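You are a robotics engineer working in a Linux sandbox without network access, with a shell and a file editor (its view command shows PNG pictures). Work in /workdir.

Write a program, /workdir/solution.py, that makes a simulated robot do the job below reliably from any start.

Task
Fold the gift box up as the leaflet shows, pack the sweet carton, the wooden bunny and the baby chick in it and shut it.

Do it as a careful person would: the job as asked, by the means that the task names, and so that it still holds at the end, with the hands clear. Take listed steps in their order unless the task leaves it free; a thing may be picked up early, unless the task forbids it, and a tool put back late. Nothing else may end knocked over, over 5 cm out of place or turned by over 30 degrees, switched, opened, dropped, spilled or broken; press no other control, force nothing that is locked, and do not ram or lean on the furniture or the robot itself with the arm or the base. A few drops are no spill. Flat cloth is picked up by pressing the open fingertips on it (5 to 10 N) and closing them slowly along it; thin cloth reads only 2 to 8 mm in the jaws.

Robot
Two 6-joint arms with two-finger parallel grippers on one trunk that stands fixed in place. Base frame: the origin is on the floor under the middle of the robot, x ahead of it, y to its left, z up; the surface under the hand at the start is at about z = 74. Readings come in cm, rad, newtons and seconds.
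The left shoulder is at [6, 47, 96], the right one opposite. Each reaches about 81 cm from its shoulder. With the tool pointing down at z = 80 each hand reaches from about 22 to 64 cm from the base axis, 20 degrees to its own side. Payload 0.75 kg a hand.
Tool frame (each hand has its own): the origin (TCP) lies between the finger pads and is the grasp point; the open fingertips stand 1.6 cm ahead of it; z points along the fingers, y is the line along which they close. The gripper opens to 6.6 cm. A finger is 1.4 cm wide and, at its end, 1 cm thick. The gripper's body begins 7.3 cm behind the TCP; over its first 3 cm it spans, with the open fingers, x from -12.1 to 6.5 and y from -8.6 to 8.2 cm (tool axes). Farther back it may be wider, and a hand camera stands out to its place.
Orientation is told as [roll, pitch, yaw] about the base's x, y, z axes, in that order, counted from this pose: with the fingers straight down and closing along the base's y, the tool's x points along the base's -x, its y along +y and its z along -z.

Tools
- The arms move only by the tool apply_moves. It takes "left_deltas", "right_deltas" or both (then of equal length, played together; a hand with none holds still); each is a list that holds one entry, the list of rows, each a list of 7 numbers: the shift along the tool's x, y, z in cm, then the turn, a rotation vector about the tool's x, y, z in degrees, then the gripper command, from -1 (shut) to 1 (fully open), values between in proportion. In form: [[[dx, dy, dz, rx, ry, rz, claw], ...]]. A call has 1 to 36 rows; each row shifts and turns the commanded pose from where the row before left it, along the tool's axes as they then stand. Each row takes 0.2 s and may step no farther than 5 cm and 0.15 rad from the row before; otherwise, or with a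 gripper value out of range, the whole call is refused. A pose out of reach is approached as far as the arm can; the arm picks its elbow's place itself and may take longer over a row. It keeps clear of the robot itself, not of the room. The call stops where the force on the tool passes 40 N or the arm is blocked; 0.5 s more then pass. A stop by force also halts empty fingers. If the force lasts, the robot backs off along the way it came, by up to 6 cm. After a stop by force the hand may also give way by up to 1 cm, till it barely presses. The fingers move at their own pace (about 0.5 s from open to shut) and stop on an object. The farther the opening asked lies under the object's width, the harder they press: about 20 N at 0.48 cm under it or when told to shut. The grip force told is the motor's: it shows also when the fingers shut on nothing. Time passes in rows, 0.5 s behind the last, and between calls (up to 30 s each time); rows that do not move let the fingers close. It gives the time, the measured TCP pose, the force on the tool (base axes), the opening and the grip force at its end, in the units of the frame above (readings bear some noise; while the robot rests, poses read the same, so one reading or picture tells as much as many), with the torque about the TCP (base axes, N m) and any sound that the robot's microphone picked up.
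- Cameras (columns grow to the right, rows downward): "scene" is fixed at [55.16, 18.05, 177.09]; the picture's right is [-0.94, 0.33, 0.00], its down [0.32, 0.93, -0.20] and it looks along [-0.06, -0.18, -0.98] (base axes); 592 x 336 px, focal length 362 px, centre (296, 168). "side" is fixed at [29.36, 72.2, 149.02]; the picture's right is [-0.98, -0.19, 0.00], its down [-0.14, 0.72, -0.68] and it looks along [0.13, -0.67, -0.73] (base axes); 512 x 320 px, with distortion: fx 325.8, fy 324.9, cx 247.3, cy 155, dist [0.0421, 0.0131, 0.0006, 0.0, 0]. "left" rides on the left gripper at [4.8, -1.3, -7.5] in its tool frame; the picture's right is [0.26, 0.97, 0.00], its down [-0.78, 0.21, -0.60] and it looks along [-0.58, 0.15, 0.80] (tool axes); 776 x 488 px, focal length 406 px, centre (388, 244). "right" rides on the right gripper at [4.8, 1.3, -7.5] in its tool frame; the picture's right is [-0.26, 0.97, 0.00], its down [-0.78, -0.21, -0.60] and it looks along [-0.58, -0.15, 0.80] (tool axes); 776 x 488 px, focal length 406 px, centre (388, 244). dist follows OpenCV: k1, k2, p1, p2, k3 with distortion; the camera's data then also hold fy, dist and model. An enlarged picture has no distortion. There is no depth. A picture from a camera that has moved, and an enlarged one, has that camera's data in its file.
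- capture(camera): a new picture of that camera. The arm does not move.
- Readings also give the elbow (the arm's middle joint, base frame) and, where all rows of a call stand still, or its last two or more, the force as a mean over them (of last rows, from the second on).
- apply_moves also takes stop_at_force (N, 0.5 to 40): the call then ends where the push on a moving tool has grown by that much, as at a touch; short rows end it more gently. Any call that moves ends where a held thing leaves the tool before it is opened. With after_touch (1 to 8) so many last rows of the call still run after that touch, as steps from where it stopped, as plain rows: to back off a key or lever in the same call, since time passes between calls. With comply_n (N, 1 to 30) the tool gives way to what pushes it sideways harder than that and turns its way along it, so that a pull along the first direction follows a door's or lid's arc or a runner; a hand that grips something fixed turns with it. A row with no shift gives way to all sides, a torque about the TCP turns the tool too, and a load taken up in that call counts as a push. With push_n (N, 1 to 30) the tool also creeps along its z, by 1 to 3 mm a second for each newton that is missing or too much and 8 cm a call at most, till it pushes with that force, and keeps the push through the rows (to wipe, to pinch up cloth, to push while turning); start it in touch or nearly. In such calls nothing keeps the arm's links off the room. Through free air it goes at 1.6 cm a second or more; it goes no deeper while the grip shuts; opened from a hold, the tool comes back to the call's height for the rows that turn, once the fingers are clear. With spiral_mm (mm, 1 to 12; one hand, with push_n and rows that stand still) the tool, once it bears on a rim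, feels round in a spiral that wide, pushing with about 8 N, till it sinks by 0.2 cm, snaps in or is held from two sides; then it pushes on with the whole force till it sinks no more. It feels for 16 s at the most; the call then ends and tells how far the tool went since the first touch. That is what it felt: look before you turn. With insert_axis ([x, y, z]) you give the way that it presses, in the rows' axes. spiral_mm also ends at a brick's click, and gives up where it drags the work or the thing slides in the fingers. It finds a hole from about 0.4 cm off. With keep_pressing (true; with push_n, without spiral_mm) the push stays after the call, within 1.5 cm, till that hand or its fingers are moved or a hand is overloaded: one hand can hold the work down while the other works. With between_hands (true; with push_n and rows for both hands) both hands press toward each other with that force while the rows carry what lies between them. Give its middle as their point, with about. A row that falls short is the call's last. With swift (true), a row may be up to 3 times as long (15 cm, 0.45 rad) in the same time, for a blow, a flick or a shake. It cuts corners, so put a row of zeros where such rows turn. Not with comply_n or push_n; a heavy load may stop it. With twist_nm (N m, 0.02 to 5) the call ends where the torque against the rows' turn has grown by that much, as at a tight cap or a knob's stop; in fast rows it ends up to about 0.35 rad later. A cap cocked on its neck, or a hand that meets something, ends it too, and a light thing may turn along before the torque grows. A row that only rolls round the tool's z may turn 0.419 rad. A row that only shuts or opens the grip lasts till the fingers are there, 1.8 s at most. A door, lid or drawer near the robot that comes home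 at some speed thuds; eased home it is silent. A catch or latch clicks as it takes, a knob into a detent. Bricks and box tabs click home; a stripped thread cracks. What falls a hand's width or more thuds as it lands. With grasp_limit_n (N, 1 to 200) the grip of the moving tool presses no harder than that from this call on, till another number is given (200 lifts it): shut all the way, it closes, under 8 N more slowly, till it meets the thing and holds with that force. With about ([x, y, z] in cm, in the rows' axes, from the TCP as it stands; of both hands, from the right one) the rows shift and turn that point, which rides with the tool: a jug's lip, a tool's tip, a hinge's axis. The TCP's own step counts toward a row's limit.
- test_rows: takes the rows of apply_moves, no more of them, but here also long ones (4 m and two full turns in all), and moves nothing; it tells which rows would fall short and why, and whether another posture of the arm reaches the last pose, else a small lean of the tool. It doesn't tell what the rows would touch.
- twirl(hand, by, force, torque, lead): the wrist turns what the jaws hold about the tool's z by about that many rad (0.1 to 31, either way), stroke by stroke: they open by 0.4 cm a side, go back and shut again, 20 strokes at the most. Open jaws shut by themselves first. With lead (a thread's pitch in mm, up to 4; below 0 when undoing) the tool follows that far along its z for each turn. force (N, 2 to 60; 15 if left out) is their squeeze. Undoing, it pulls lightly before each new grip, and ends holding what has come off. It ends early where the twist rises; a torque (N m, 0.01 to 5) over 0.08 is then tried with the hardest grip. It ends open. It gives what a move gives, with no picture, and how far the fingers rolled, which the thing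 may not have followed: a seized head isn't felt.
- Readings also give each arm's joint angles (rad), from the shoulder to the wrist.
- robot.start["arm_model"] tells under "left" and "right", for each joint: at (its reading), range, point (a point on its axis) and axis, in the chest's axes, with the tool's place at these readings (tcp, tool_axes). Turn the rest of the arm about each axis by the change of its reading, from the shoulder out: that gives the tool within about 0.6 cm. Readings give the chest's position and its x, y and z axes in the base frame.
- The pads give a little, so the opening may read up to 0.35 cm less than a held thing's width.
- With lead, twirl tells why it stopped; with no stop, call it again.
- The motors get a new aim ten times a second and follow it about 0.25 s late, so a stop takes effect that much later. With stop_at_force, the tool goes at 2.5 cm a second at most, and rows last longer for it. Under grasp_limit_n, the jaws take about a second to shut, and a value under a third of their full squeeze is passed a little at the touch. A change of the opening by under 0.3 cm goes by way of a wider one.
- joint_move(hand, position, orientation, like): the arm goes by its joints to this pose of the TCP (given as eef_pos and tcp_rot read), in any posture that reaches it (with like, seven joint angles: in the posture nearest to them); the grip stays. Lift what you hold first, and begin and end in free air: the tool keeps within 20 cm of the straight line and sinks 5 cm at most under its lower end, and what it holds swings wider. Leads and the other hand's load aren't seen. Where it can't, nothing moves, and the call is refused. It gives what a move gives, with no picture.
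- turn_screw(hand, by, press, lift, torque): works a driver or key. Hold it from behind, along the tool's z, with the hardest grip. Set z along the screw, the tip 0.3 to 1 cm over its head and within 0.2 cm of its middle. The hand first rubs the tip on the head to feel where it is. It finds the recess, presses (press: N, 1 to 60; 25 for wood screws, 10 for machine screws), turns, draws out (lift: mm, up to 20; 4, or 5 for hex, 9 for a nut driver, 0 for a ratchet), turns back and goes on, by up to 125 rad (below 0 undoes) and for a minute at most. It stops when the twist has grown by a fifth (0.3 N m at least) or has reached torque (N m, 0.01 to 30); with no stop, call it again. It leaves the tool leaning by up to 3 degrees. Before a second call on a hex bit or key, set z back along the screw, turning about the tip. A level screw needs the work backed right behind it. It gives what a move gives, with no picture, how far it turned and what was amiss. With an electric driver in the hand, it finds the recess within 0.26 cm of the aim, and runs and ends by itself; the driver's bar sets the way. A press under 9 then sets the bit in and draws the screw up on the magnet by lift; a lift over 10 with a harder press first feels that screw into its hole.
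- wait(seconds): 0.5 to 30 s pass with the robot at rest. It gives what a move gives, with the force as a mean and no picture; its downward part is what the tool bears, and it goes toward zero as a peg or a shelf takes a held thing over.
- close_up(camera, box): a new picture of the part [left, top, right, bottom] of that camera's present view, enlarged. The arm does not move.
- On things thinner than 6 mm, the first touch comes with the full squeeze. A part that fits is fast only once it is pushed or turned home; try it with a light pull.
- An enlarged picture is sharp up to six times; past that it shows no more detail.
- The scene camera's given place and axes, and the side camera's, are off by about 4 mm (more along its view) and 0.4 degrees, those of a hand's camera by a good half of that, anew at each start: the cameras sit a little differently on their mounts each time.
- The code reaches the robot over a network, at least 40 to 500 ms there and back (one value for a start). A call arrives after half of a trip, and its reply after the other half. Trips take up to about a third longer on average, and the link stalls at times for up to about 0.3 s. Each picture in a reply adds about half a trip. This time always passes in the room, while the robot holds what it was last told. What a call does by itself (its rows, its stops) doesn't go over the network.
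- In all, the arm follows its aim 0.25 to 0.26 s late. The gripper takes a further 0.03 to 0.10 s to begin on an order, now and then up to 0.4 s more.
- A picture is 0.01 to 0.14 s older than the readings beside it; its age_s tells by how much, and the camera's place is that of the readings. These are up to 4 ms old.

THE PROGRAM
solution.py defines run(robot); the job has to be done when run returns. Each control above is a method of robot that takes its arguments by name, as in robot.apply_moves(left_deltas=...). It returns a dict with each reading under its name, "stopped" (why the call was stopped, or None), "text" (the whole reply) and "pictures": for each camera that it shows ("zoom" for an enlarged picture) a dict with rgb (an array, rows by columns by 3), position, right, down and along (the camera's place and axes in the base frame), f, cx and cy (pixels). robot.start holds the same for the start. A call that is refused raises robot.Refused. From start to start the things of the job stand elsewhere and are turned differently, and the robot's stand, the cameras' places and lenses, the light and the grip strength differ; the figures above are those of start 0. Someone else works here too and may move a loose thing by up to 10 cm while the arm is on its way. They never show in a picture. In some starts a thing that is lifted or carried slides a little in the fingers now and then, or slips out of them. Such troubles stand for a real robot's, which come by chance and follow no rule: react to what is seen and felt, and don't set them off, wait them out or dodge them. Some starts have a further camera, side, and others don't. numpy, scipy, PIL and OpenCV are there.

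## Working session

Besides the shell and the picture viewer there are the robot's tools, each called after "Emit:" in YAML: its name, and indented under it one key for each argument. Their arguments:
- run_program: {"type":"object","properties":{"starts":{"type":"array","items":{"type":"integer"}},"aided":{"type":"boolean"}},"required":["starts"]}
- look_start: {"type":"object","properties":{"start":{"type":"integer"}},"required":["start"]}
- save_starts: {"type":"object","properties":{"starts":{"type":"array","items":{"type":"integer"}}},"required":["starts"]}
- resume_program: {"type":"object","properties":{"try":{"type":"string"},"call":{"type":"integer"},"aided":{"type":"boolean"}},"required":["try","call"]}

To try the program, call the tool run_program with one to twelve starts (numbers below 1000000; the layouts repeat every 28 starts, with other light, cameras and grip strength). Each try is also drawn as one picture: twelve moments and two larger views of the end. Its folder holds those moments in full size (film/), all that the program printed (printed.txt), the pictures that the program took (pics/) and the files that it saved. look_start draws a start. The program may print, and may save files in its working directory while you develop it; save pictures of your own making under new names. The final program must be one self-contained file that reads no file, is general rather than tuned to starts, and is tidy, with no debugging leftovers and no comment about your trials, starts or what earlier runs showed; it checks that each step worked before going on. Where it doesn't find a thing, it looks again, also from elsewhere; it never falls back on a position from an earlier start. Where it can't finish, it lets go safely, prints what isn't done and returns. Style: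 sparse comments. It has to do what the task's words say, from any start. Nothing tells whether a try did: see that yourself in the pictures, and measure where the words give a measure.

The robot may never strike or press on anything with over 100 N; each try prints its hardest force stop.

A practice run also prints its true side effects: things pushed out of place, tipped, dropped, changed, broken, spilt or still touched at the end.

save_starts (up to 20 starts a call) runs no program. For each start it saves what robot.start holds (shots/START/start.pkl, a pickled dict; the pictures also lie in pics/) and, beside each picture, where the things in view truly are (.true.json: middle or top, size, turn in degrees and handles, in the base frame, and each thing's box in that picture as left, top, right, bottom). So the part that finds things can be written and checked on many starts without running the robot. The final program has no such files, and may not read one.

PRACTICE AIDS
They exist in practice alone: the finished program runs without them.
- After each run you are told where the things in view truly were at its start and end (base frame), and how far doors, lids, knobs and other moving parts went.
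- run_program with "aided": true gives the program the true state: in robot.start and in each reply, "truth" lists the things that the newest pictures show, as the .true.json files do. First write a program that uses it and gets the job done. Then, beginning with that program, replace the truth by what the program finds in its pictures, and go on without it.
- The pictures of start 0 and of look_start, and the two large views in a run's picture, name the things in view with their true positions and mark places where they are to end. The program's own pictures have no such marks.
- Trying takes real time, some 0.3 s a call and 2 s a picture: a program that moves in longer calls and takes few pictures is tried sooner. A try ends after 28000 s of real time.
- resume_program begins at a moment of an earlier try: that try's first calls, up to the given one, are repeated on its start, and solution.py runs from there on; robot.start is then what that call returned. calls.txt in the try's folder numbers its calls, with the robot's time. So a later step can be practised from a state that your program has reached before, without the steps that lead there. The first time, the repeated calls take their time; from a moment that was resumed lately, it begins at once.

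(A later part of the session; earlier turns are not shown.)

```bash
cd /workdir && cat m_task.py
```

```text
from m_plan import *

# ---------------------------------------------------------------- folding
PRELOAD = 4.5
SIZES = {"carton": (6.0, 4.0, 2.2), "bunny": (6.9, 3.4, 1.8), "chick": (3.8, 3.4, 3.5)}
PLACES = {"carton": (0.8, -4.3, 0), "bunny": (0.8, 0.9, 0), "chick": (0.8, 4.7, 0)}  # x and y in the box, and the tool's lean to the right


def rim_stance(p, inward, edge, tilt, lean, camera):
    """The pose with the lowest corner of the shut fingers' back at p, facing an edge of the card.

    The tool tilts along the edge and leans away from the card; its camera looks along the edge (1) or against it (-1)."""
    R = tool_axes(-Z, cross(camera * edge, -Z))
    R = turn(cross(inward, Z), lean) @ turn(cross(Z, edge), tilt) @ turn(cross(edge, inward), 12) @ R
    return p - R[:, 1] * np.sign(R[:, 1] @ inward) - 0.7 * R[:, 0] * np.sign(R[:, 0] @ edge), R


class Folder(Planner):
    def st(self, tag, h=None):
        o = []
        if h:
            a = self.arms[h]
            o = ['%.1f %.1f %.2f' % tuple(self.box.local(a.pose[0]) + [0, 0, .1]), 'e %.1f %.1f %.1f' % tuple(a.pose[0] - a.goal[0]), 'f %.0f %.0f %.0f' % tuple(a.force)]
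        if tag: log('\n%d' % self.robot.n, tag, *o, end=' ')
        log(short(self), (self.reply.get('stopped') or '')[:90], self.heard(), end='')

    def heard(self):
        return ' '.join(l for l in self.reply.get('text', '').split('\n') if 'click' in l or 'sound' in l or 'heard' in l)[:120]

    def look(self, **guess):
        self.picture('scene')
        self.box = true_box(self)
        views = {c: self.zoom(c, self.box.edges(np.arange(len(EDGE_AT)), np.zeros(len(EDGE_AT)))) for c in self.fixed}
        for y in (-10, 10): self.zoom('scene', self.box.point([[0, y, 3]]))
        self.box = true_box(self)
        keep(self, views)
        self.items, self.things = true_items(self)

    def shot(self, *cams):
        for c in cams or ('side',):
            self.zoom(c, self.box.point([[x, y, z] for x in (-10, 12) for y in (-15, 15) for z in (0, 12)]))

    def pressing(self, g, seeds, spread, grip=-1, limit=6.5):
        """Ways to press the blank on the table: a place and a stance."""
        def plan(x, y, *stance):
            R = self.stance(g, *stance)
            return way(self.at(g, x, min(y, limit), CARD) + Z * bear(R, Z, gap_of(grip)), R, grip), ("floor", f"{g} outer", f"{g} top", f"{g} inner")
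        return Options(plan, seeds, spread)

    def on_flap(self, g):
        return self.pressing(g, [(0, 18.5, 0, 17, -90), (0, 18.5, 0, 35, 90)], (0, 0.5, 0, 8, 0), 1, 19.5)

    def on_front(self, g, angle):
        """Ways to pinch the standing front wall."""
        def plan(y, out, camera):
            R = turn(self.box.vector(Y), angle - 90) @ self.stance(g, 0, out, camera)
            return way(self.box.folded({"front": angle}).point([-WIDE - 3.6, SIDE[g] * min(y, 5.5), 0], "front"), R, grip_of(3)), ("front",)
        return Options(plan, [(2.8, 35, -90), (4, 30, 90), (1.4, 33, -90)], (1, 7, 0), pinch=True)

    def on_tuck(self, g, box=None):
        """Ways to pinch the standing tuck flap."""
        box = box or self.box

        def plan(out, aside, camera):
            c, s = polar(out)
            R = tool_axes(box.vector([-c, -SIDE[g] * s, 0], "tuck"), box.vector([0, 0, -SIDE[g] * camera], "tuck"))
            return way(box.point([TUCK_AT + 2.0, SIDE[g] * aside, 0], "tuck"), R, 0), ("tuck", "lid")
        return Options(plan, [(35, 4, 1), (55, 5, 1), (55, 5, -1)], (12, 0.5, 0), pinch=True)

    def prepare(self, h, work, hold=None, force=0):
        """Chooses how to work, and sets the other hand on the box to suit."""
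        hold = None if OTHER[h] in self.holding else hold
        option, grasp, room = self.choose(h, work, hold)
        if room < -0.8:
            raise Failed(f"the {h} hand finds no room to work")
        if hold:
            g, (p, R, grip, *_) = OTHER[h], hold.plan(*grasp)[0]
            back = -5 * R[:, 2] if hold.pinch else 1.2 * Z
            self.travel(g, p + back, R, grip)
            self.move(g, way(p, speed=5), *[way(grip=-1)] * (4 * hold.pinch), way(push=-force / 2 * Z), way(push=-force * Z))
            self.holding[g] = [way(), *[way(grip=grip)] * (3 * hold.pinch), way(p + back, speed=6)]
            self.st('hold', g)
        return option

    def unhold(self, h):
        if h in self.holding:
            self.move(h, *self.holding.pop(h))

    def catch_edge(self, h, p, R, inward):
        """Sets the shut fingertips on the table and slides them to p, against an edge. Gives how high the table was felt."""
        arm = self.arms[h]
        self.travel(h, p - 1.3 * inward + Z, R, -1)
        self.settle(h)
        self.move(h, way(p - 1.3 * inward, speed=3), way(push=-5 * Z))
        self.st('down', h)
        error = (arm.pose[0] - p) * Z
        self.move(h, way(p + error, push=PRELOAD * inward - 5 * Z, speed=2), *[way(push=PRELOAD * inward - f * Z) for f in (4, 3, 2)])
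        self.st('met', h)
        error = error + np.interp((arm.pose[0] - p) @ inward, (-1.3, -0.4, 0, 0.6), (-0.9, 0, 0, 0.6)) * inward
        self.move(h, way(p + error, push=PRELOAD * inward - 1.5 * Z))
        self.st('caught', h)
        return error

    def on_floor(self, g):
        return self.pressing(g, [(0, 1, -25, 25, 30), (0, 4, -25, 45, 80)], (1.5, 2, 8, 8, 20))

    def lift_back(self, h):
        """Raises back wall, lid and tuck flap as one, by the flap's side edge."""
        inward, ahead = self.along(h, 0, -1, 0), self.box.vector(X)

        def pose(a, tilt):
            c, s = polar(a)
            ce, se = polar(a + min(a / 4, 3))
            R = turn(self.box.vector([ce, 0, se]), -SIDE[h] * np.interp(a, (0, 3, 20, 36), (-1, 12, 15, 35))) @ self.stance(h, -tilt, 0, -12)
            return self.at(h, WIDE + 17.7 * c, 7.84, 17.7 * s) - R[:, 1] * np.sign(R[:, 1] @ inward) + 0.7 * R[:, 0] * np.sign(R[:, 0] @ ahead), R

        def plan(tilt):
            raised = [self.box.folded({"back": a, "lid": 9 * (a > 0)}) for a in (0, 18, 38, 85)]
            return [(way(*pose(a, tilt), -1), box, ("tuck", "lid")) for a, box in zip((0, 20, 44), raised)] + [(None, raised[3], ())]
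        option = self.prepare(h, Options(plan, [(14,)], (4,)), self.on_floor(OTHER[h]), 18)
        error = self.catch_edge(h, *pose(0, *option), inward)

        def arc(angles):
            return [way(pose(a, *option)[0] + error, pose(a, *option)[1], push=PRELOAD * inward, speed=12) for a in angles]
        self.move(h, *arc((0.6, 1.6, 3, 6, 10, 15, 20, 25, 30, 35, 40, 44))); self.st('44', h)
        self.call('wait', seconds=6); self.st('held', h)
        self.move(h, *arc((36, 28)), way(), way(pose(28, *option)[0] - 3 * inward)); self.st('off', h)

    def bend_back(self, h, angle):
        """Hooks the shut fingers behind the tuck flap and bends the back wall over."""
        now = self.box["back"]
        start = max(now - 14, 5)

        def pose(a, y, *option):
            c, s = polar(a)
            stance = (np.interp(a, (start, angle), ends) for ends in zip(option[:3], option[3:]))
            return self.at(h, WIDE + 17.8 * c + 0.9 * s, y, 17.8 * s - 0.9 * c), self.stance(h, *stance)

        def plan(*option):
            return [(way(*pose(start, 10.5, *option), -1), self.box, ())] + \
                   [(way(*pose(a + 6, 5, *option), -1), self.box.folded({"back": a, "lid": 9}), ("tuck", "lid")) for a in np.linspace(now + 10, angle, 5)]
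        if now < 40:
            option = self.prepare(h, Options(plan, [(0, 48, 90, 0, 48, 90)], (8, 2, 15, 8, 6, 20)), self.on_floor(OTHER[h]), 18)
        else:
            option = self.prepare(h, Options(plan, [(0, 40, 60, 0, 20, 30), (0, 40, 0, 0, 25, 0)], (8, 4, 25, 8, 8, 25)), self.on_flap(OTHER[h]), 14)
        self.travel(h, *pose(start, 10.5, *option), -1)
        deep = 7.84 - min(2.84, 17.8 * np.radians(now - start) * 0.8)
        self.move(h, way(*pose(start, deep, *option), speed=8), *[way(*pose(a, 5, *option), speed=12) for a in np.linspace(start, angle + 6, 14)[1:]]); self.st('over', h)
        self.call('wait', seconds=8 if angle > 100 else 5); self.st('held', h); self.shot()
        rest = max(0.6 * angle - 14, start)
        self.move(h, *[way(*pose(a, 5, *option), speed=12) for a in np.linspace(angle, rest, 8)], way(*pose(rest, 11, *option))); self.st('off', h)

    def carry(self, h, x, y, yaw):
        """Moves the box by its standing tuck flap."""
        start, end = self.box.state[:3], np.array([x, y, yaw])
        boxes = [Box(np.r_[start + (end - start) * t, self.box.state[3:]]) for t in np.linspace(0, 1, 7)]

        def pose(box, out, aside, back=0.0):
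            c, s = polar(out)
            R = tool_axes(box.vector([-c, -SIDE[h] * s, 0], "tuck"), box.vector([0, 0, -SIDE[h]], "tuck"))
            return box.point([TUCK_AT + 1.0, SIDE[h] * aside, 0], "tuck") - back * R[:, 2], R
        option = self.prepare(h, Options(lambda *o: [(way(*pose(box, *o), 0), box, ("tuck", "lid")) for box in boxes[::3]], [(30, 4), (55, 5)], (12, 0.5)))
        self.travel(h, *pose(self.box, *option, 7), 1)
        self.move(h, way(*pose(self.box, *option), speed=8), way(grip=-1), way(), way(), way()); self.st('pinched', h)
        path = [pose(box, *option) for box in boxes]
        self.move(h, *[way(p + 3 * Z, R, speed=6) for p, R in path], way(), way()); self.st('carried', h)
        self.move(h, way(*path[-1], speed=4), way(), way(grip=1), way(), way(), way(*pose(boxes[-1], *option, 7), speed=8)); self.st('off', h)
        self.box = boxes[-1]

    def lift_front(self, h, test=False):
        forward, edge = self.box.vector(X), self.along(h, 0, 1, 0)

        def pose(a, aside, tilt, lean, camera):
            c, s = polar(a)
            r = np.interp(a, (20, 45), (5.98, 4.8))
            p = self.at(h, -WIDE - r * c - 0.1 * s, aside, r * s)
            return rim_stance(p, forward, edge, tilt, np.interp(a, (0, 10, 50), (-1, lean, lean + 3)), camera)

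        def plan(*option):
            return [(way(*pose(a, *option), -1), self.box.folded({"front": a}), ("front",)) for a in (0, 12, 50, 95)]
        work = Options(plan, [(3.5, 11, 11, 1), (3.5, 11, 11, -1)], (0.4, 3, 0, 0))
        hold = self.pressing(OTHER[h], [(2, 3, -22, 30, 182)], (0.7, 0.5, 7, 7, 20))
        option = self.prepare(h, work, hold, 18)
        error = self.catch_edge(h, *pose(0, *option), forward)

        def arc(angles, speed):
            return [way(pose(a, *option)[0] + error, pose(a, *option)[1], push=np.interp(a, (40, 70), (PRELOAD, 0)) * forward, speed=speed) for a in angles]
        self.move(h, *arc((2, 5, 10, 17, 25, 33, 42), 8)); self.st('42', h)
        if test:
            R = pose(0, *option)[1]
            self.move(h, way(self.at(h, -13.3, 3.5, 3)), way(self.at(h, -13.3, 3.5, 6)), way(self.at(h, -9.8, 3.5, 6), R), way(self.at(h, -10.3, 3.5, 0.3), push=-3 * Z)); self.call('wait', seconds=10); self.move(h, way(self.at(h, -11, 3.5, 3)))
            return
        self.move(h, *arc(np.linspace(50, 100, 7), 6)); self.st('over', h)
        self.call('wait', seconds=5); self.st('held', h); self.shot()
        self.move(h, way(self.at(h, -9, option[0], 5.2), speed=8), way(self.at(h, -9.5, option[0], 7))); self.st('off', h)

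    def bend_front(self, h, angle):
        start = self.box["front"] - 22

        def pose(a, aside, *stance):
            R, box = self.stance(h, *stance), self.box.folded({"front": a})
            n = -box.vector(Z, "front")
            return box.point([-WIDE - 4.8, SIDE[h] * aside, 0], "front") + n * (0.1 + bear(R, n)), R

        def plan(*option):
            return [(way(*pose(start, *option), -1), self.box, ())] + [(way(*pose(a, *option), -1), self.box.folded({"front": a}), ("front",)) for a in np.linspace(start + 22, angle, 4)]
        option = self.prepare(h, Options(plan, [(2.2, -22, 12, 90)], (0.5, 6, 8, 20)), self.on_flap(OTHER[h]), 14)
        self.travel(h, *pose(start, *option), -1)
        self.move(h, *[way(*pose(a, *option), speed=6) for a in np.linspace(start, angle, 16)[1:]]); self.st('over', h)
        self.call('wait', seconds=8); self.st('held', h); self.shot()
        self.move(h, *[way(*pose(a, *option), speed=8) for a in np.linspace(angle, 65, 7)[1:]]); self.st('off', h)

    def fold_ear(self, h, wall, angle):
        name, d = f"{h} {wall} ear", 1 if wall == "back" else -1
        start = self.box[name] - 22

        def pose(a, *option):
            R = self.stance(h, *(np.interp(a, (55, 145), ends) for ends in zip(option[:3], option[3:])))
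            box = self.box.folded({name: a})
            n = -box.vector(Z, name)
            return box.point([d * 8.3, SIDE[h] * (EAR_AT + 3.9), 0], name) + n * (0.1 + bear(R, n)), R

        def plan(*option):
            return [(way(*pose(start, *option), -1), self.box, ())] + [(way(*pose(a, *option), -1), self.box.folded({name: a}), (name,)) for a in np.linspace(start + 22, angle, 7)]
        seeds = [(3, 45, 82, -24, 59, 70)] if d > 0 else [(-15, 8, 135, -7, 9, 185), (-18, 38, 40, -12, 62, 76)]
        option = self.prepare(h, Options(plan, seeds, (10, 10, 30) * 2), self.on_front(OTHER[h], self.box["front"]), 5)
        self.travel(h, *pose(start, *option), -1)
        self.move(h, *[way(*pose(a, *option), speed=6) for a in np.linspace(start, angle, 16)[1:]]); self.st('over', h)
        self.call('wait', seconds=8); self.st('held', h); self.shot()
        self.move(h, *[way(*pose(a, *option), speed=8) for a in np.linspace(angle, 65, 7)[1:]]); self.st('off', h)

    def square_back(self, h):
        """Pulls the back wall upright by its ear."""
        name = f"{h} back ear"
        boxes = [self.box.folded({"back": a, name: 90}) for a in (self.box["back"], 90)]

        def pose(box, tilt, camera, back=0):
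            R = self.stance(h, 90 - box["back"] - tilt, 0, camera)
            return box.point([8.4, SIDE[h] * (EAR_AT + 3.6), 0], name) - back * R[:, 2], R
        work = Options(lambda *o: [(way(*pose(box, *o), grip_of(2)), box, (name, f"{h} front ear")) for box in boxes], [(45, 0), (38, 180)], (6, 0))
        option = self.prepare(h, work, self.on_front(OTHER[h], 91), 8)
        self.travel(h, *pose(boxes[0], *option, 5), grip_of(3))
        self.move(h, way(*pose(boxes[0], *option), speed=6), *[way(grip=-1)] * 4); self.st('pinched', h)
        self.move(h, way(*pose(boxes[1], *option), push=-4 * Z, speed=2), *[way(push=-4 * Z)] * 15); self.picture('scene'); self.st('square', h)
        self.move(h, way(), *[way(grip=grip_of(3))] * 3, way(*pose(boxes[1], *option, 5), speed=8)); self.st('off', h)

    def rolled(self, h, outer, over):
        top = min(0.7 * over, 90)
        return self.box.folded({f"{h} outer": outer, f"{h} top": top, f"{h} inner": over - top})

    def lift_side(self, h):
        """Bends a side flap's free end up by its edge."""
        inward, edge = self.along(h, 0, -1, 0), -self.box.vector(X)

        def pose(a, x, tilt):
            c, s = polar(a)
            return rim_stance(self.at(h, x, 15.4 + 5.98 * c, 5.98 * s), inward, edge, np.interp(a, (2, 20), (7, tilt)), np.interp(a, (0, 9, 33), (-1, 12, 25)), -1)

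        def plan(*option):
            return [(way(*pose(a, *option), -1), self.rolled(h, 0, a), (f"{h} inner",)) for a in (0, 20, 33, 62)]
        option = self.prepare(h, Options(plan, [(0, 0)], (0.4, 5)), self.on_front(OTHER[h], 91), 8)
        error = self.catch_edge(h, *pose(0, *option), inward)
        arc = [way(pose(a, *option)[0] + error, pose(a, *option)[1], push=-PRELOAD * self.along(h, 0, *polar(a)), speed=8) for a in (2, 5, 9, 19, 33, 48, 62)]
        self.move(h, *arc); self.picture('scene'); self.st('62', h)
        self.call("wait", seconds=4)
        self.move(h, way(*pose(45, *option), speed=8), way(pose(30, *option)[0] - 3 * inward)); self.st('off', h)

    def on_side(self, h, box, lean, gap, reach, x, tilt):
        """The pose with the inner finger on the back of a side wall's free end, that far from its crease."""
        inward, inner = self.along(h, 0, -1, 0), f"{h} inner"
        R = turn(cross(inward, Z), lean) @ self.stance(h, -tilt, 0, 0)
        n, out = -box.vector(Z, inner), -R[:, 1] * np.sign(R[:, 1] @ inward)
        under = (5.8 - reach) * np.tan(np.radians(np.clip(90 - lean - box[f"{h} outer"] - self.over(h, box), 0, 35)))
        p = box.point([x, SIDE[h] * (INNER_AT + reach), 0], inner) + n * (0.1 + under + bear(R, n, -1)) + (0.5 + gap / 2) * out
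        return p, R, grip_of(gap)

    def over(self, h, box=None):
        return sum((box or self.box)[f"{h} {part}"] for part in ("top", "inner"))

    def raise_side(self, h):
        """Gets under a side wall's lifted end and pushes the wall up against the ears."""
        inward, over = self.along(h, 0, -1, 0), self.over(h)
        wall = tuple(f"{h} {part}" for part in ("outer", "top", "inner", "front ear", "back ear"))
        boxes = [self.rolled(h, *a) for a in ((10, over + 28), (24, max(over + 28, 54)), (44, 63), (66, 68), (89, 80), (62, 62), (40, 36))]

        def entry(x, tilt, late):
            R = self.on_side(h, self.box, 28, 0, 0, x, tilt)[1]
            edges = [self.rolled(h, 0, over + a).point([x, SIDE[h] * 21.4, 0], f"{h} inner") for a in (0, 10, 22)]
            under = R[:, 2] * min(edges[0][2] - TABLE - 0.65, 1.6) / -R[2, 2] - R[:, 1] * np.sign(R[:, 1] @ inward) + 0.3 * inward
            return [way(edges[0] + under - 1.8 * inward, R, -1)] + [way(edge + under, speed=4) for edge in edges]

        def course(x, tilt, late):
            return [way(*self.on_side(h, box, lean, 0, reach, x, np.interp(box[f"{h} outer"], (0, 90), (tilt, late))), speed=6)
                    for box, lean, reach in zip(boxes, (28, 26, 22, 20, 20, 20, 22), (3.6, 3, 2.8, 2.6, 2.6, 2.6, 2.6))]

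        def plan(*option):
            return [(entry(*option)[0], self.box, wall)] + [(point, box, wall) for point, box in zip(course(*option), boxes)]
        option = self.prepare(h, Options(plan, [(0, 0, 28)], (0.4, 5, 4)), self.on_front(OTHER[h], 91), 8)
        self.travel(h, *entry(*option)[0][:3])
        self.move(h, *entry(*option), *course(*option)[:5], *[way()] * 15); self.picture(h); self.st('up', h)
        self.move(h, *course(*option)[5:]); self.st('off', h)

    def roll_side(self, h):
        """Rolls a raised side wall over the ears and draws its tabs into their slots between the fingers."""
        arm, outer, over = self.arms[h], self.box[f"{h} outer"], self.over(h)
        wall = tuple(f"{h} {part}" for part in ("outer", "top", "inner", "front ear", "back ear"))
        # the outer wall's and the rolled-over part's angles, the tool's lean and opening, and the finger's place on the inner wall
        course = [(outer, over, 16, 3, 1.2), (outer + 4, over + 16, 16, 3, 1.2), (75, over + 18, 14, 3, 1.2), (91, over + 20, 12, 3, 1.3)]
        course += [c for c in [(90, 110, 8, 2.8, 1.6), (90, 135, 4, 2.4, 2.0), (90, 155, 2, 2, 2.4)] if c[1] > over + 25] + [(90, 170, 0, 1.5, 2.6), (90, 180, 0, 0.7, 2.5)]
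        if over > 75:
            course[:4] = [(a, over + b, 20, 2.3, 1.8) for a, b in ((outer, 0), (outer + 4, 4), (80, 6), (91, 10))]
        boxes = [self.box] + [self.rolled(h, *c[:2]).folded({"lid": -5}) for c in course[1:]]

        def path(x, tilt, late):
            poses = [self.on_side(h, box, *c[2:], x, np.interp(c[0], (50, 90), (tilt, late))) for box, c in zip(boxes, course)]
            return [(poses[0][0] - 2 * self.box.vector(Z, f"{h} inner"), *poses[0][1:])] + poses
        work = Options(lambda *o: [(way(*pose), box, wall) for pose, box in zip(path(*o), [self.box] + boxes)], [(0.8, 20, 31)], (0.3, 6, 2))
        poses = path(*self.prepare(h, work, self.on_front(OTHER[h], 91), 8))
        def see(tag): self.st(tag, h); self.picture(h); self.st(''); log(' g', arm.gap, end='')
        self.travel(h, *poses[0])
        self.move(h, *[way(*pose, speed=5) for pose in poses[1:5]]); see('stop')
        for pose, c in zip(poses[5:-1], course[4:]):
            self.move(h, way(*pose, speed=2), way(), way()); see(str(c[1]))
        p, R, _ = poses[-1]
        self.call("wait", seconds=3)
        for lift in (0.3, 0.7, 1.2):
            self.move(h, way(p + lift * Z, R, -1, speed=1), *[way()] * 5, grasp_limit_n=10); see('pinch')
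            if arm.gap < 0.8:
                break
        self.move(h, way(), way(), way(p - 0.9 * Z, push=-6 * Z, speed=2), way(push=-6 * Z), grasp_limit_n=3); see('slide')
        self.move(h, way(grip=grip_of(2.5), push=-3 * Z), way(), way(p - 4.5 * R[:, 2], speed=8), grasp_limit_n=200); see('off')

    def click_side(self, h):
        """Presses a rolled wall down till its tabs click."""
        def pose(x, *stance):
            R = self.stance(h, *stance)
            return self.at(h, x, 8.85, HIGH + 0.3) + Z * bear(R, Z), R
        option = self.prepare(h, Options(lambda *o: [(way(*pose(*o), -1), self.box, (f"{h} outer", f"{h} top", f"{h} inner"))], [(0, -14, 4, 180), (0, -33, 4, 0)], (0.3, 6, 2, 8)))
        p, R = pose(*option)
        self.travel(h, p + 1.5 * Z, R, -1)
        self.move(h, way(p, speed=3), way(push=-6 * Z), way(push=-14 * Z), *[way(push=-23 * Z)] * 3); self.st('press', h)
        self.move(h, way(), way(p + 3 * Z, speed=8)); self.st('off', h)

    def pack(self, name):
        h, (foot, heading, beyond), (x, y, lean) = "right", self.items[name], PLACES[name]
        arm, width = self.arms[h], SIZES[name][1]
        wide, narrow = grip_of(width + 2), grip_of(width + 0.6)
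        shove = self.box.vector(-0.7 * Y) * (name == "bunny")

        def poses(ahead, out, flip, pick_ahead, pick_out):
            turned = turn(Z, heading + flip - self.box.state[2])
            R, S = turned @ self.stance(h, ahead + pick_ahead, out - lean + pick_out, 180), self.stance(h, ahead, out, 180)
            height = 0.25 + bear(R, Z, width)
            place = self.box.point([x, y, 0.1 + max(height, 0.15 + bear(S, Z, width))]) - turned.T @ beyond
            return (foot + height * Z, R), (place, S)

        def plan(*option):
            (p, R), (goal, S) = poses(*option)
            return [(way(p + up * Z, R, wide), self.box, ()) for up in (0, 8)] + [None] + [(way(goal + up * Z, S, grip_of(width)), self.box, ("floor",)) for up in (8, 0)]
        seeds = [(-18, lean, flip, 0, 0) for flip in range(0, 360, 90 if name == "chick" else 180)]
        pick, place = poses(*self.prepare(h, Options(plan, seeds, (3, 1, 0, 2, 0.7))))
        self.travel(h, pick[0] + 5 * Z, pick[1], wide); self.settle(h); self.picture(h)
        self.move(h, way(*pick, speed=6), way(), way(grip=-1), *[way()] * 5, grasp_limit_n=14); self.st('grasp', h); log(' g', arm.gap, end='')
        self.move(h, way(pick[0] + 8 * Z, speed=10)); self.picture(h)
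        self.travel(h, place[0] + 8.5 * Z, place[1], load=width); self.settle(h); self.st('above', h); log(' g', arm.gap, end=''); self.picture(h)
        self.move(h, way(place[0] + 1.5 * Z, speed=8), way(place[0] + 0.3 * Z, speed=3), way(place[0] + 0.3 * Z + shove), way(place[0] + shove), way()); self.st('down', h); self.picture(h)
        def tell(tag): T=self.robot.truth; self.picture('scene'); log('\n   ', tag, arm.gap, *[(*T[n]["centre"][:2], T[n]["yaw"]) for n in ('gift box', 'sweet carton', 'wooden bunny', 'baby chick')], end='')
        tell('held')
        self.move(h, way(), way(), grasp_limit_n=2); tell('eased')
        for gap in (0.02, 0.38):
            self.move(h, way(grip=grip_of(width + gap)), way(), grasp_limit_n=200); tell('open')
        self.move(h, way(place[0] + shove + 2.5 * Z, speed=3)); tell('up')
        self.move(h, way(place[0] + shove + 8.5 * Z, speed=8), grasp_limit_n=200); self.st('off', h); tell('off')

    def fold_tuck(self, h, angle):
        """Pinches the tuck flap from the side and turns it about its crease."""
        now = self.box["tuck"]

        def bent(a):
            return self.box.folded({"tuck": a, "lid": self.box["lid"] + min((a - now) / 2, 9)})

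        def pose(box, slant, camera, back=0.0):
            c, s = polar(slant)
            R = tool_axes(box.vector([-s, -SIDE[h] * c, 0], "tuck"), box.vector([0, 0, camera], "tuck"))
            return box.point([TUCK_AT + 2.8, SIDE[h] * 5.8, 0], "tuck") - back * R[:, 2], R
        left = self.box.folded({"tuck": 0.6 * angle})

        def plan(*option):
            boxes = [bent(a) for a in np.linspace(now, angle, 5)]
            return [(way(*pose(self.box, *option, 5), 0), self.box, ("tuck",))] + [(way(*pose(box, *option), -0.9), box, ("tuck", f"{h} wing")) for box in boxes]
        option = self.prepare(h, Options(plan, [(17, 1), (17, -1)], (10, 0)), self.behind(OTHER[h]))
        self.travel(h, *pose(self.box, *option, 5), 0.3)
        self.move(h, way(*pose(self.box, *option), speed=6), *[way(grip=-1)] * 4); self.st('pinched', h)
        self.move(h, *[way(*pose(bent(a), *option), speed=5) for a in np.linspace(now, angle, 12)[1:]]); self.picture('scene'); self.st('over', h)
        self.call("wait", seconds=6); self.shot('scene', 'side')
        self.move(h, way(*pose(bent(0.8 * angle), *option), speed=5), way(*pose(left, *option)), *[way(grip=-0.4)] * 3, way(*pose(left, *option, 6), speed=8)); self.st('off', h)

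    def fold_wing(self, h, angle):
        name = f"{h} wing"
        start = self.box[name] - 20

        def pose(a, *option):
            R = self.stance(h, *(np.interp(a, (30, 150), ends) for ends in zip(option[:3], option[3:])))
            box = self.box.folded({name: a})
            n = -box.vector(Z, name)
            return box.point([16.8, SIDE[h] * (WING_AT + 4.1), 0], name) + n * (0.1 + bear(R, n)), R

        def plan(*option):
            return [(way(*pose(start, *option), -1), self.box, ())] + [(way(*pose(a, *option), -1), self.box.folded({name: a}), (name,)) for a in np.linspace(start + 20, angle, 7)]
        seeds = [(4, 68, 150, -50, 69, 182), (5, 60, 85, -45, 59, -80)]
        option = self.prepare(h, Options(plan, seeds, (10, 8, 30) * 2), self.on_tuck(OTHER[h]), 2)
        self.travel(h, *pose(start, *option), -1)
        self.move(h, *[way(*pose(a, *option), speed=6) for a in np.linspace(start, angle, 18)[1:]]); self.picture('scene'); self.st('over', h)
        self.call('wait', seconds=10); self.st('held', h); self.shot('scene', 'side')
        self.move(h, *[way(*pose(a, *option), speed=8) for a in np.linspace(angle, 70, 7)[1:]]); self.st('off', h)

    def behind(self, g):
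        """Ways to set a finger behind the box, so that it can't slide away."""
        def plan(y, height, *stance):
            R, n = self.stance(g, *stance), -self.box.vector(Z, "back")
            return way(self.box.point([WIDE + height, SIDE[g] * y, 0], "back") + n * (0.1 + bear(R, n)), R, -1), ("back", "lid")
        return Options(plan, [(3, 3.5, 45, 65, 0), (3, 3.5, 45, 65, 90), (3, 3.5, 45, 65, 180)], (1, 0.5, 8, 6, 30))

    def shut_lid(self, h):
        """Brings the lid down with a finger on the tuck flap, which it bends in, and then with the other one on the lid."""
        tuck, total = self.box["tuck"], self.box["back"] + self.box["lid"]
        course = [(total, tuck - 25, 4.5), (total, tuck, 4.5), (total + 14, tuck + 16, 4.5), (122, 98, 4.5), (138, 112, 4.5), (148, 113, 4.5), (157, 111, 4.5)]
        boxes = [self.box.folded({"lid": a - self.box["back"], "tuck": t}) for a, t, _ in course]

        def path(y, out, first, last, camera):
            poses = []
            for box, (a, _, gap) in zip(boxes, course):
                R, n = self.stance(h, np.interp(a, (100, 150), (first, last)), out, camera), -box.vector(Z, "tuck")
                rear = R[:, 1] * np.sign(R[:, 1] @ self.box.vector(X))
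                poses.append((box.point([TUCK_AT + 2.7, SIDE[h] * y, 0], "tuck") + n * (0.1 + 0.7 * abs(R[:, 0] @ n) + max(n @ rear, 0)) + gap / 2 * rear, R, grip_of(gap)))
            for box in ends:
                poses.append((box.point([TUCK_AT - 4.2, SIDE[h] * y, 0], "lid") + Z * (0.1 + 0.7 * abs(R[2, 0])) - 3.2 * rear, R, grip_of(6.4)))
            return poses
        ends = [self.box.folded({"lid": a - self.box["back"], "tuck": t}) for a, t in ((167, 100), (180, 90))]
        work = Options(lambda *o: [(way(*pose), box, ("tuck", "lid")) for pose, box in zip(path(*o), [self.box] + boxes[1:] + ends)],
                       [(0, 25, 0, -12, 90), (0, 25, 0, -12, -90)], (1, 8, 8, 4, 0))
        poses = path(*self.prepare(h, work, self.behind(OTHER[h])))
        self.travel(h, *poses[0])
        for i, pose in enumerate(poses[1:]):
            self.move(h, way(*pose, speed=4)); self.shot('side'); self.picture('scene'); self.st(str(i), h)
        self.move(h, way(push=-6 * Z)); self.call("wait", seconds=10); self.st('pressed', h)
        self.move(h, way(poses[-1][0] + 5 * Z, speed=5)); self.st('off', h)
```

```bash
cd /workdir && cat m_vision.py m_cal.py
```

```text
from m_box import *

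# ---------------------------------------------------------------- pictures


def sample(image, uv, outside=0.0):
    return map_coordinates(image, [uv[..., 1] - 0.5, uv[..., 0] - 0.5], order=1, cval=outside)


class View:
    def __init__(self, picture, pose=None):
        self.rgb = picture["rgb"]
        self.f, self.centre = picture["f"], np.array([picture["cx"], picture["cy"]])
        self.size = np.array(self.rgb.shape[1::-1])
        self.p, self.R = pose or told_pose(picture)
        smooth = cv2.GaussianBlur(self.rgb.astype(np.float32), (0, 0), 0.8)
        r, g, b = np.moveaxis(smooth, 2, 0)
        self.smooth = smooth
        self.magenta = r + b - 2 * g
        self.light = np.log(g + 8)
        lr, lb = np.log((r + 6) / (g + 6)), np.log((b + 6) / (g + 6))
        self.pink = ((lr + lb > 0.17) & (lr > 0.1) & (r > 45)).astype(np.float32)
        self.wood = ((lb < -0.13) & (lr + lb < 0.1) & (r > 50)).astype(np.float32)

    def project(self, P, pose=None):
        p, R = pose or (self.p, self.R)
        d = (np.asarray(P, float) - p) @ R
        return self.centre + self.f * d[..., :2] / np.maximum(d[..., 2:], 0.1)

    def rays(self, uv):
        d = (np.asarray(uv, float) - self.centre) / self.f
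        return np.concatenate([d, np.ones_like(d[..., :1])], -1) @ self.R.T

    def on_level(self, uv, z):
        d = self.rays(uv)
        return self.p + d * (z - self.p[2]) / d[..., 2:]


def told_pose(picture):
    axes = np.column_stack([picture["right"], picture["down"], picture["along"]])
    return np.array(picture["position"], float), Rotation.from_matrix(axes).as_matrix()


def shifted(pose, d):
    return pose[0] + d[:3], rot(d[3:]) @ pose[1]


def find_blank(view):
    """Matches the flat blank's shape to the pink on the table. Gives the box and the share of it that is seen."""
    cells = 2
    gx, gy = np.meshgrid(np.arange(-20, 100, 1 / cells), np.arange(-70, 80, 1 / cells), indexing="ij")
    uv = view.project(np.dstack([gx, gy, np.full(gx.shape, TABLE + CARD)]))
    pink, wood = sample(view.pink, uv), sample(view.wood, uv)
    tx, ty = np.meshgrid(*[np.arange(-30 * cells, 30 * cells + 1) / cells] * 2, indexing="ij")
    best = (-np.inf,)
    for yaw in range(-180, 180, 3):
        c, s = np.cos(np.radians(yaw)), np.sin(np.radians(yaw))
        shape = (label_at(c * tx + s * ty, c * ty - s * tx) >= 0).astype(np.float32)
        score = cv2.matchTemplate(pink - wood, shape, cv2.TM_CCORR) / shape.sum()
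        i, j = np.unravel_index(score.argmax(), score.shape)
        if score[i, j] > best[0]:
            best = (score[i, j], gx[i, j] + 30, gy[i, j] + 30, yaw)
    return flat_box(*best[1:]), best[0]


def seen_edges(view, box):
    """The box's edge points in sight: index, side of the card, pixel, outward normal, what lies beyond."""
    k = np.arange(len(EDGE_AT))
    R = box.R[EDGE_PANEL]
    P = box.edges(k, np.zeros(len(k)))
    along, out = np.einsum("nij,nj->ni", R, EDGE_ALONG), np.einsum("nij,nj->ni", R, EDGE_OUT)
    u = view.project(P)
    t = view.project(P + 0.01 * along) - u
    n = unit(np.c_[t[:, 1], -t[:, 0]] + 1e-12)
    n *= np.where(((view.project(P + 0.01 * out) - u) * n).sum(1) < 0, -1, 1)[:, None]
    lift = CARD / 2 * np.sign(((view.project(P + 0.01 * R[:, :, 2]) - u) * n).sum(1))
    lift = np.where(LIFT, lift, CARD / 2 * np.sign(((view.p - P) * R[:, :, 2]).sum(1)))
    depth = (P - view.p) @ view.R[:, 2]
    reach = (0.3 * view.f / np.maximum(depth, 1))[:, None]
    first = box.cast(view.p, view.rays(u - 0.3 * reach * n))[1]
    inside = box.cast(view.p, view.rays(u - reach * n))[0]
    beyond = box.cast(view.p, view.rays(u + reach * n))[0]
    ok = (depth > 3) & (first > depth - 0.5) & (inside >= 0) & (u > 4).all(1) & (u < view.size - 4).all(1)
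    ok &= np.linalg.norm(t, axis=1) > 0.3 * 0.01 * view.f / np.maximum(depth, 1)
    k, lift = k[ok], lift[ok]
    return k, lift, view.project(box.edges(k, lift)), n[ok], beyond[ok]


LIFT = True


def nearest_step(strength, t, reach):
    """Where along each line the strongest step lies, near ones preferred."""
    j = (strength * np.exp(-0.5 * (t / reach) ** 2)).argmax(1)
    w = np.where(np.abs(np.arange(len(t)) - j[:, None]) <= 2, np.maximum(strength, 0) ** 2, 0)
    return w @ t / (w.sum(1) + 1e-9), strength[np.arange(len(j)), j] > 0


def outline_points(view, u, n, reach, beyond):
    t = np.arange(-reach - 3, reach + 3.01, 0.5)
    line = u[:, None] + n[:, None] * t[:, None]
    pink, other, m = sample(view.pink, line), sample(beyond, line), sample(view.magenta, line)
    strength = np.where((pink[:, :-12] > 0.9) & (other[:, 12:] > 0.9), m[:, 4:-8] - m[:, 8:-4], 0)
    d, ok = nearest_step(strength, t[6:-6], reach)
    return u + n * d[:, None], ok


def locate_camera(view, box, search):
    """Fits the camera's pose to the flat blank. Gives the pose and its covariance, or None."""
    told = (view.p, view.R)
    d = np.zeros(6)
    flat = np.flatnonzero(label_at(*(EDGE_AT + 0.9 * EDGE_OUT).T[:2]) < 0)
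    if search:
        score = cv2.GaussianBlur(view.pink - view.wood, (0, 0), 4)
        inner, outer = (box.point(EDGE_AT[flat[::2]] + s * EDGE_OUT[flat[::2]]) for s in (-0.9, 0.9))
        shifts = np.stack(np.meshgrid(*[np.arange(-search, search + 1, 5)] * 2), -1).reshape(-1, 1, 2)
        best = -np.inf
        for roll in np.radians(np.arange(-10, 11, 2.5)):
            for ahead in (-2, 0, 2):
                trial = np.r_[ahead * view.R[:, 2], roll * view.R[:, 2]]
                pose = shifted(told, trial)
                s = (sample(score, view.project(inner, pose) + shifts) - sample(score, view.project(outer, pose) + shifts)).sum(1)
                if s.max() > best:
                    best, (du, dv) = s.max(), shifts[s.argmax(), 0] / view.f
                    d = trial + np.r_[0, 0, 0, dv * view.R[:, 0] - du * view.R[:, 1]]
    for reach in (20, 16, 12, 8, 5, 3, 3):
        view.p, view.R = shifted(told, d)
        k, lift, u, n, _ = seen_edges(view, box)
        target, ok = outline_points(view, u, n, reach, view.wood)
        ok &= np.isin(k, flat)
        if ok.sum() < 40:
            return None
        P, target, n = box.edges(k[ok], lift[ok]), target[ok], n[ok]
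        fit = least_squares(lambda d: np.r_[((view.project(P, shifted(told, d)) - target) * n).sum(1), 0.1 * d[:3]],
                            d, loss="cauchy", f_scale=max(0.5, reach / 6))
        d = fit.x
    if np.median(np.abs(fit.fun)) > 0.5 or np.percentile(np.abs(fit.fun), 85) > 1.2:
        return None
    view.p, view.R = shifted(told, d)
    view.quality = (int(ok.sum()), np.median(np.abs(fit.fun)).round(3))
    return (view.p, view.R), 0.4 ** 2 * np.linalg.inv(fit.jac.T @ fit.jac)
from m_vision import *
from m_motion import *

# ---------------------------------------------------------------- calibration



def pose_error(a, b):
    return np.r_[a[0] - b[0], cv2.Rodrigues(a[1] @ b[1].T)[0].ravel()]


def adjust(arms, fixed, sightings):
    """Fits the joints' offsets, the cameras' mounts and the blank's places to camera poses seen in the blank's frame.

    A sighting is (camera, joint readings, number of the blank's place, box as assumed, pose, covariance)."""
    places = sorted({s[2] for s in sightings})
    first = [next(s[3] for s in sightings if s[2] == k).state[:3] for k in places]
    cameras = list(HANDS) + list(fixed)
    noise = np.diag([0.03] * 3 + [0.001] * 3) ** 2
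    whiten = [np.linalg.inv(np.linalg.cholesky(s[5] + noise)) for s in sightings]
    spread = np.r_[np.tile([0.02, 0.02, 0.03, 0.06, 0.06, 0.06], 2), np.tile([0.15] * 3 + [0.004] * 3, 2),
                   np.tile([0.5] * 3 + [0.007] * 3, len(fixed)), np.tile([5, 5, 10], len(places))]

    def parts(x):
        x = x * spread
        n = 12 + 6 * len(cameras)
        return dict(zip(HANDS, x[:12].reshape(2, 6))), dict(zip(cameras, x[12:n].reshape(-1, 6))), x[n:].reshape(-1, 3) + first

    def residuals(x):
        offsets, mounts, blanks = parts(x)
        out = []
        for (name, q, k, box, seen, _), W in zip(sightings, whiten):
            if name in arms:
                p, R = arms[name].fk(q + offsets[name])
                mount = shifted(arms[name].told_mount, mounts[name])
                p, R = p + R @ mount[0], R @ mount[1]
            else:
                p, R = shifted(fixed[name], mounts[name])
            bx, by, yaw = blanks[places.index(k)]
            back = turn(Z, box.state[2] - yaw)
            out.append(W @ pose_error((back @ (p - [bx, by, 0]) + [*box.state[:2], 0], back @ R), seen))
        return np.r_[np.concatenate(out), x]

    fit = least_squares(residuals, np.zeros(len(spread)))
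    fit = least_squares(residuals, fit.x, loss="soft_l1", f_scale=2.0)
    offsets, mounts, blanks = parts(fit.x)
    for h, arm in arms.items():
        arm.offset = offsets[h]
        arm.mount = shifted(arm.told_mount, mounts[h])
    misses = np.linalg.norm(fit.fun[:6 * len(sightings)].reshape(-1, 6), axis=1)
    return {name: shifted(fixed[name], mounts[name]) for name in fixed}, flat_box(*blanks[-1]), misses, mounts


class Eyes(Motion):
    def __init__(self, robot):
        super().__init__(robot)
        self.told = {name: told_pose(pic) for name, pic in robot.start["pictures"].items() if name not in HANDS}
        self.lenses = {name: View(robot.start["pictures"][name]) for name in self.told}
        self.fixed = dict(self.told)
        self.sightings = []
        self.place = 0
        self.box = None

    def picture(self, name):
        pic = self.call("capture", camera=name)["pictures"][name]
        return View(pic, self.arms[name].camera() if name in HANDS else self.fixed[name])

    def zoom(self, name, points, margin=6):
        """An enlarged picture of a fixed camera that holds these points, or None if they are out of its view."""
        lens = self.lenses[name]
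        uv = lens.project(points, self.fixed[name])
        lo, hi = uv.min(0) - margin, uv.max(0) + margin
        span = lens.size * np.clip(((hi - lo) / lens.size).max(), 1 / 6, 1)
        if ((lo + hi) / 2 < 0).any() or ((lo + hi) / 2 > lens.size).any():
            return None
        lo = np.clip((lo + hi - span) / 2, 0, lens.size - span)
        pic = self.call("close_up", camera=name, box=[int(round(v)) for v in (*lo, *(lo + span))])["pictures"]["zoom"]
        return View(pic, self.fixed[name])

    def park_pose(self, h):
        return np.array([29, SIDE[h] * 50, 100.0]), turn(Z, -SIDE[h] * 20) @ DOWN

    def sight(self, name):
        view = self.picture(name) if name in HANDS else self.zoom(name, self.box.point(EDGE_AT))
        found = view and locate_camera(view, self.box, 100 if name in HANDS else 20)
        if found:
            self.sightings.append((name, self.arms[name].q.copy() if name in HANDS else None, self.place, self.box, *found))
        return bool(found)

    def viewpoint(self, h, yaw, lean, roll, distance):
        """A pose from which the hand's camera looks at the blank's middle."""
        arm, s = self.arms[h], SIDE[h]
        R = turn(Z, -s * yaw) @ turn(Y, -lean) @ turn(X, -s * roll) @ DOWN
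        aim = R @ arm.mount[1] @ unit([0, -0.15, 1])
        p = self.box.point([5, 0, 0]) - distance * aim - R @ arm.mount[0]
        return p + Z * max(0, TABLE + 12 - p[2]), R, 1.0

    def calibrate(self):
        for h in HANDS:
            arm = self.arms[h]
            for spec in ((45, -10, 0, 33), (10, -15, 25, 33), (45, 10, 15, 30), (85, 5, -10, 33), (110, -15, -25, 33), (60, -25, -25, 30), (30, -20, -15, 36), (0, 5, 30, 30)):
                p, R, g = self.viewpoint(h, *spec)
                if arm.ik(p, R, arm.q + arm.offset)[1] > 0.01 or np.linalg.norm(p - 19.5 * R[:, 2] - arm.points[1]) > 58:
                    print('skip', h, spec)
                    continue
                self.move(**{h: [(p, R, g)]})
                print(h, spec, p, self.sight(h), arm.pose[0] - arm.goal[0], (arm.q - arm.q_goal) * 1000, arm.lead * 1000)
            self.move(**{h: [self.park_pose(h)]})
        self.fixed, self.box, misses, mounts = adjust(self.arms, self.told, self.sightings)
        print(misses, self.box.state[:3], [np.degrees(a.offset) for a in self.arms.values()], {k: (v[:3], np.degrees(v[3:])) for k, v in mounts.items()})
```

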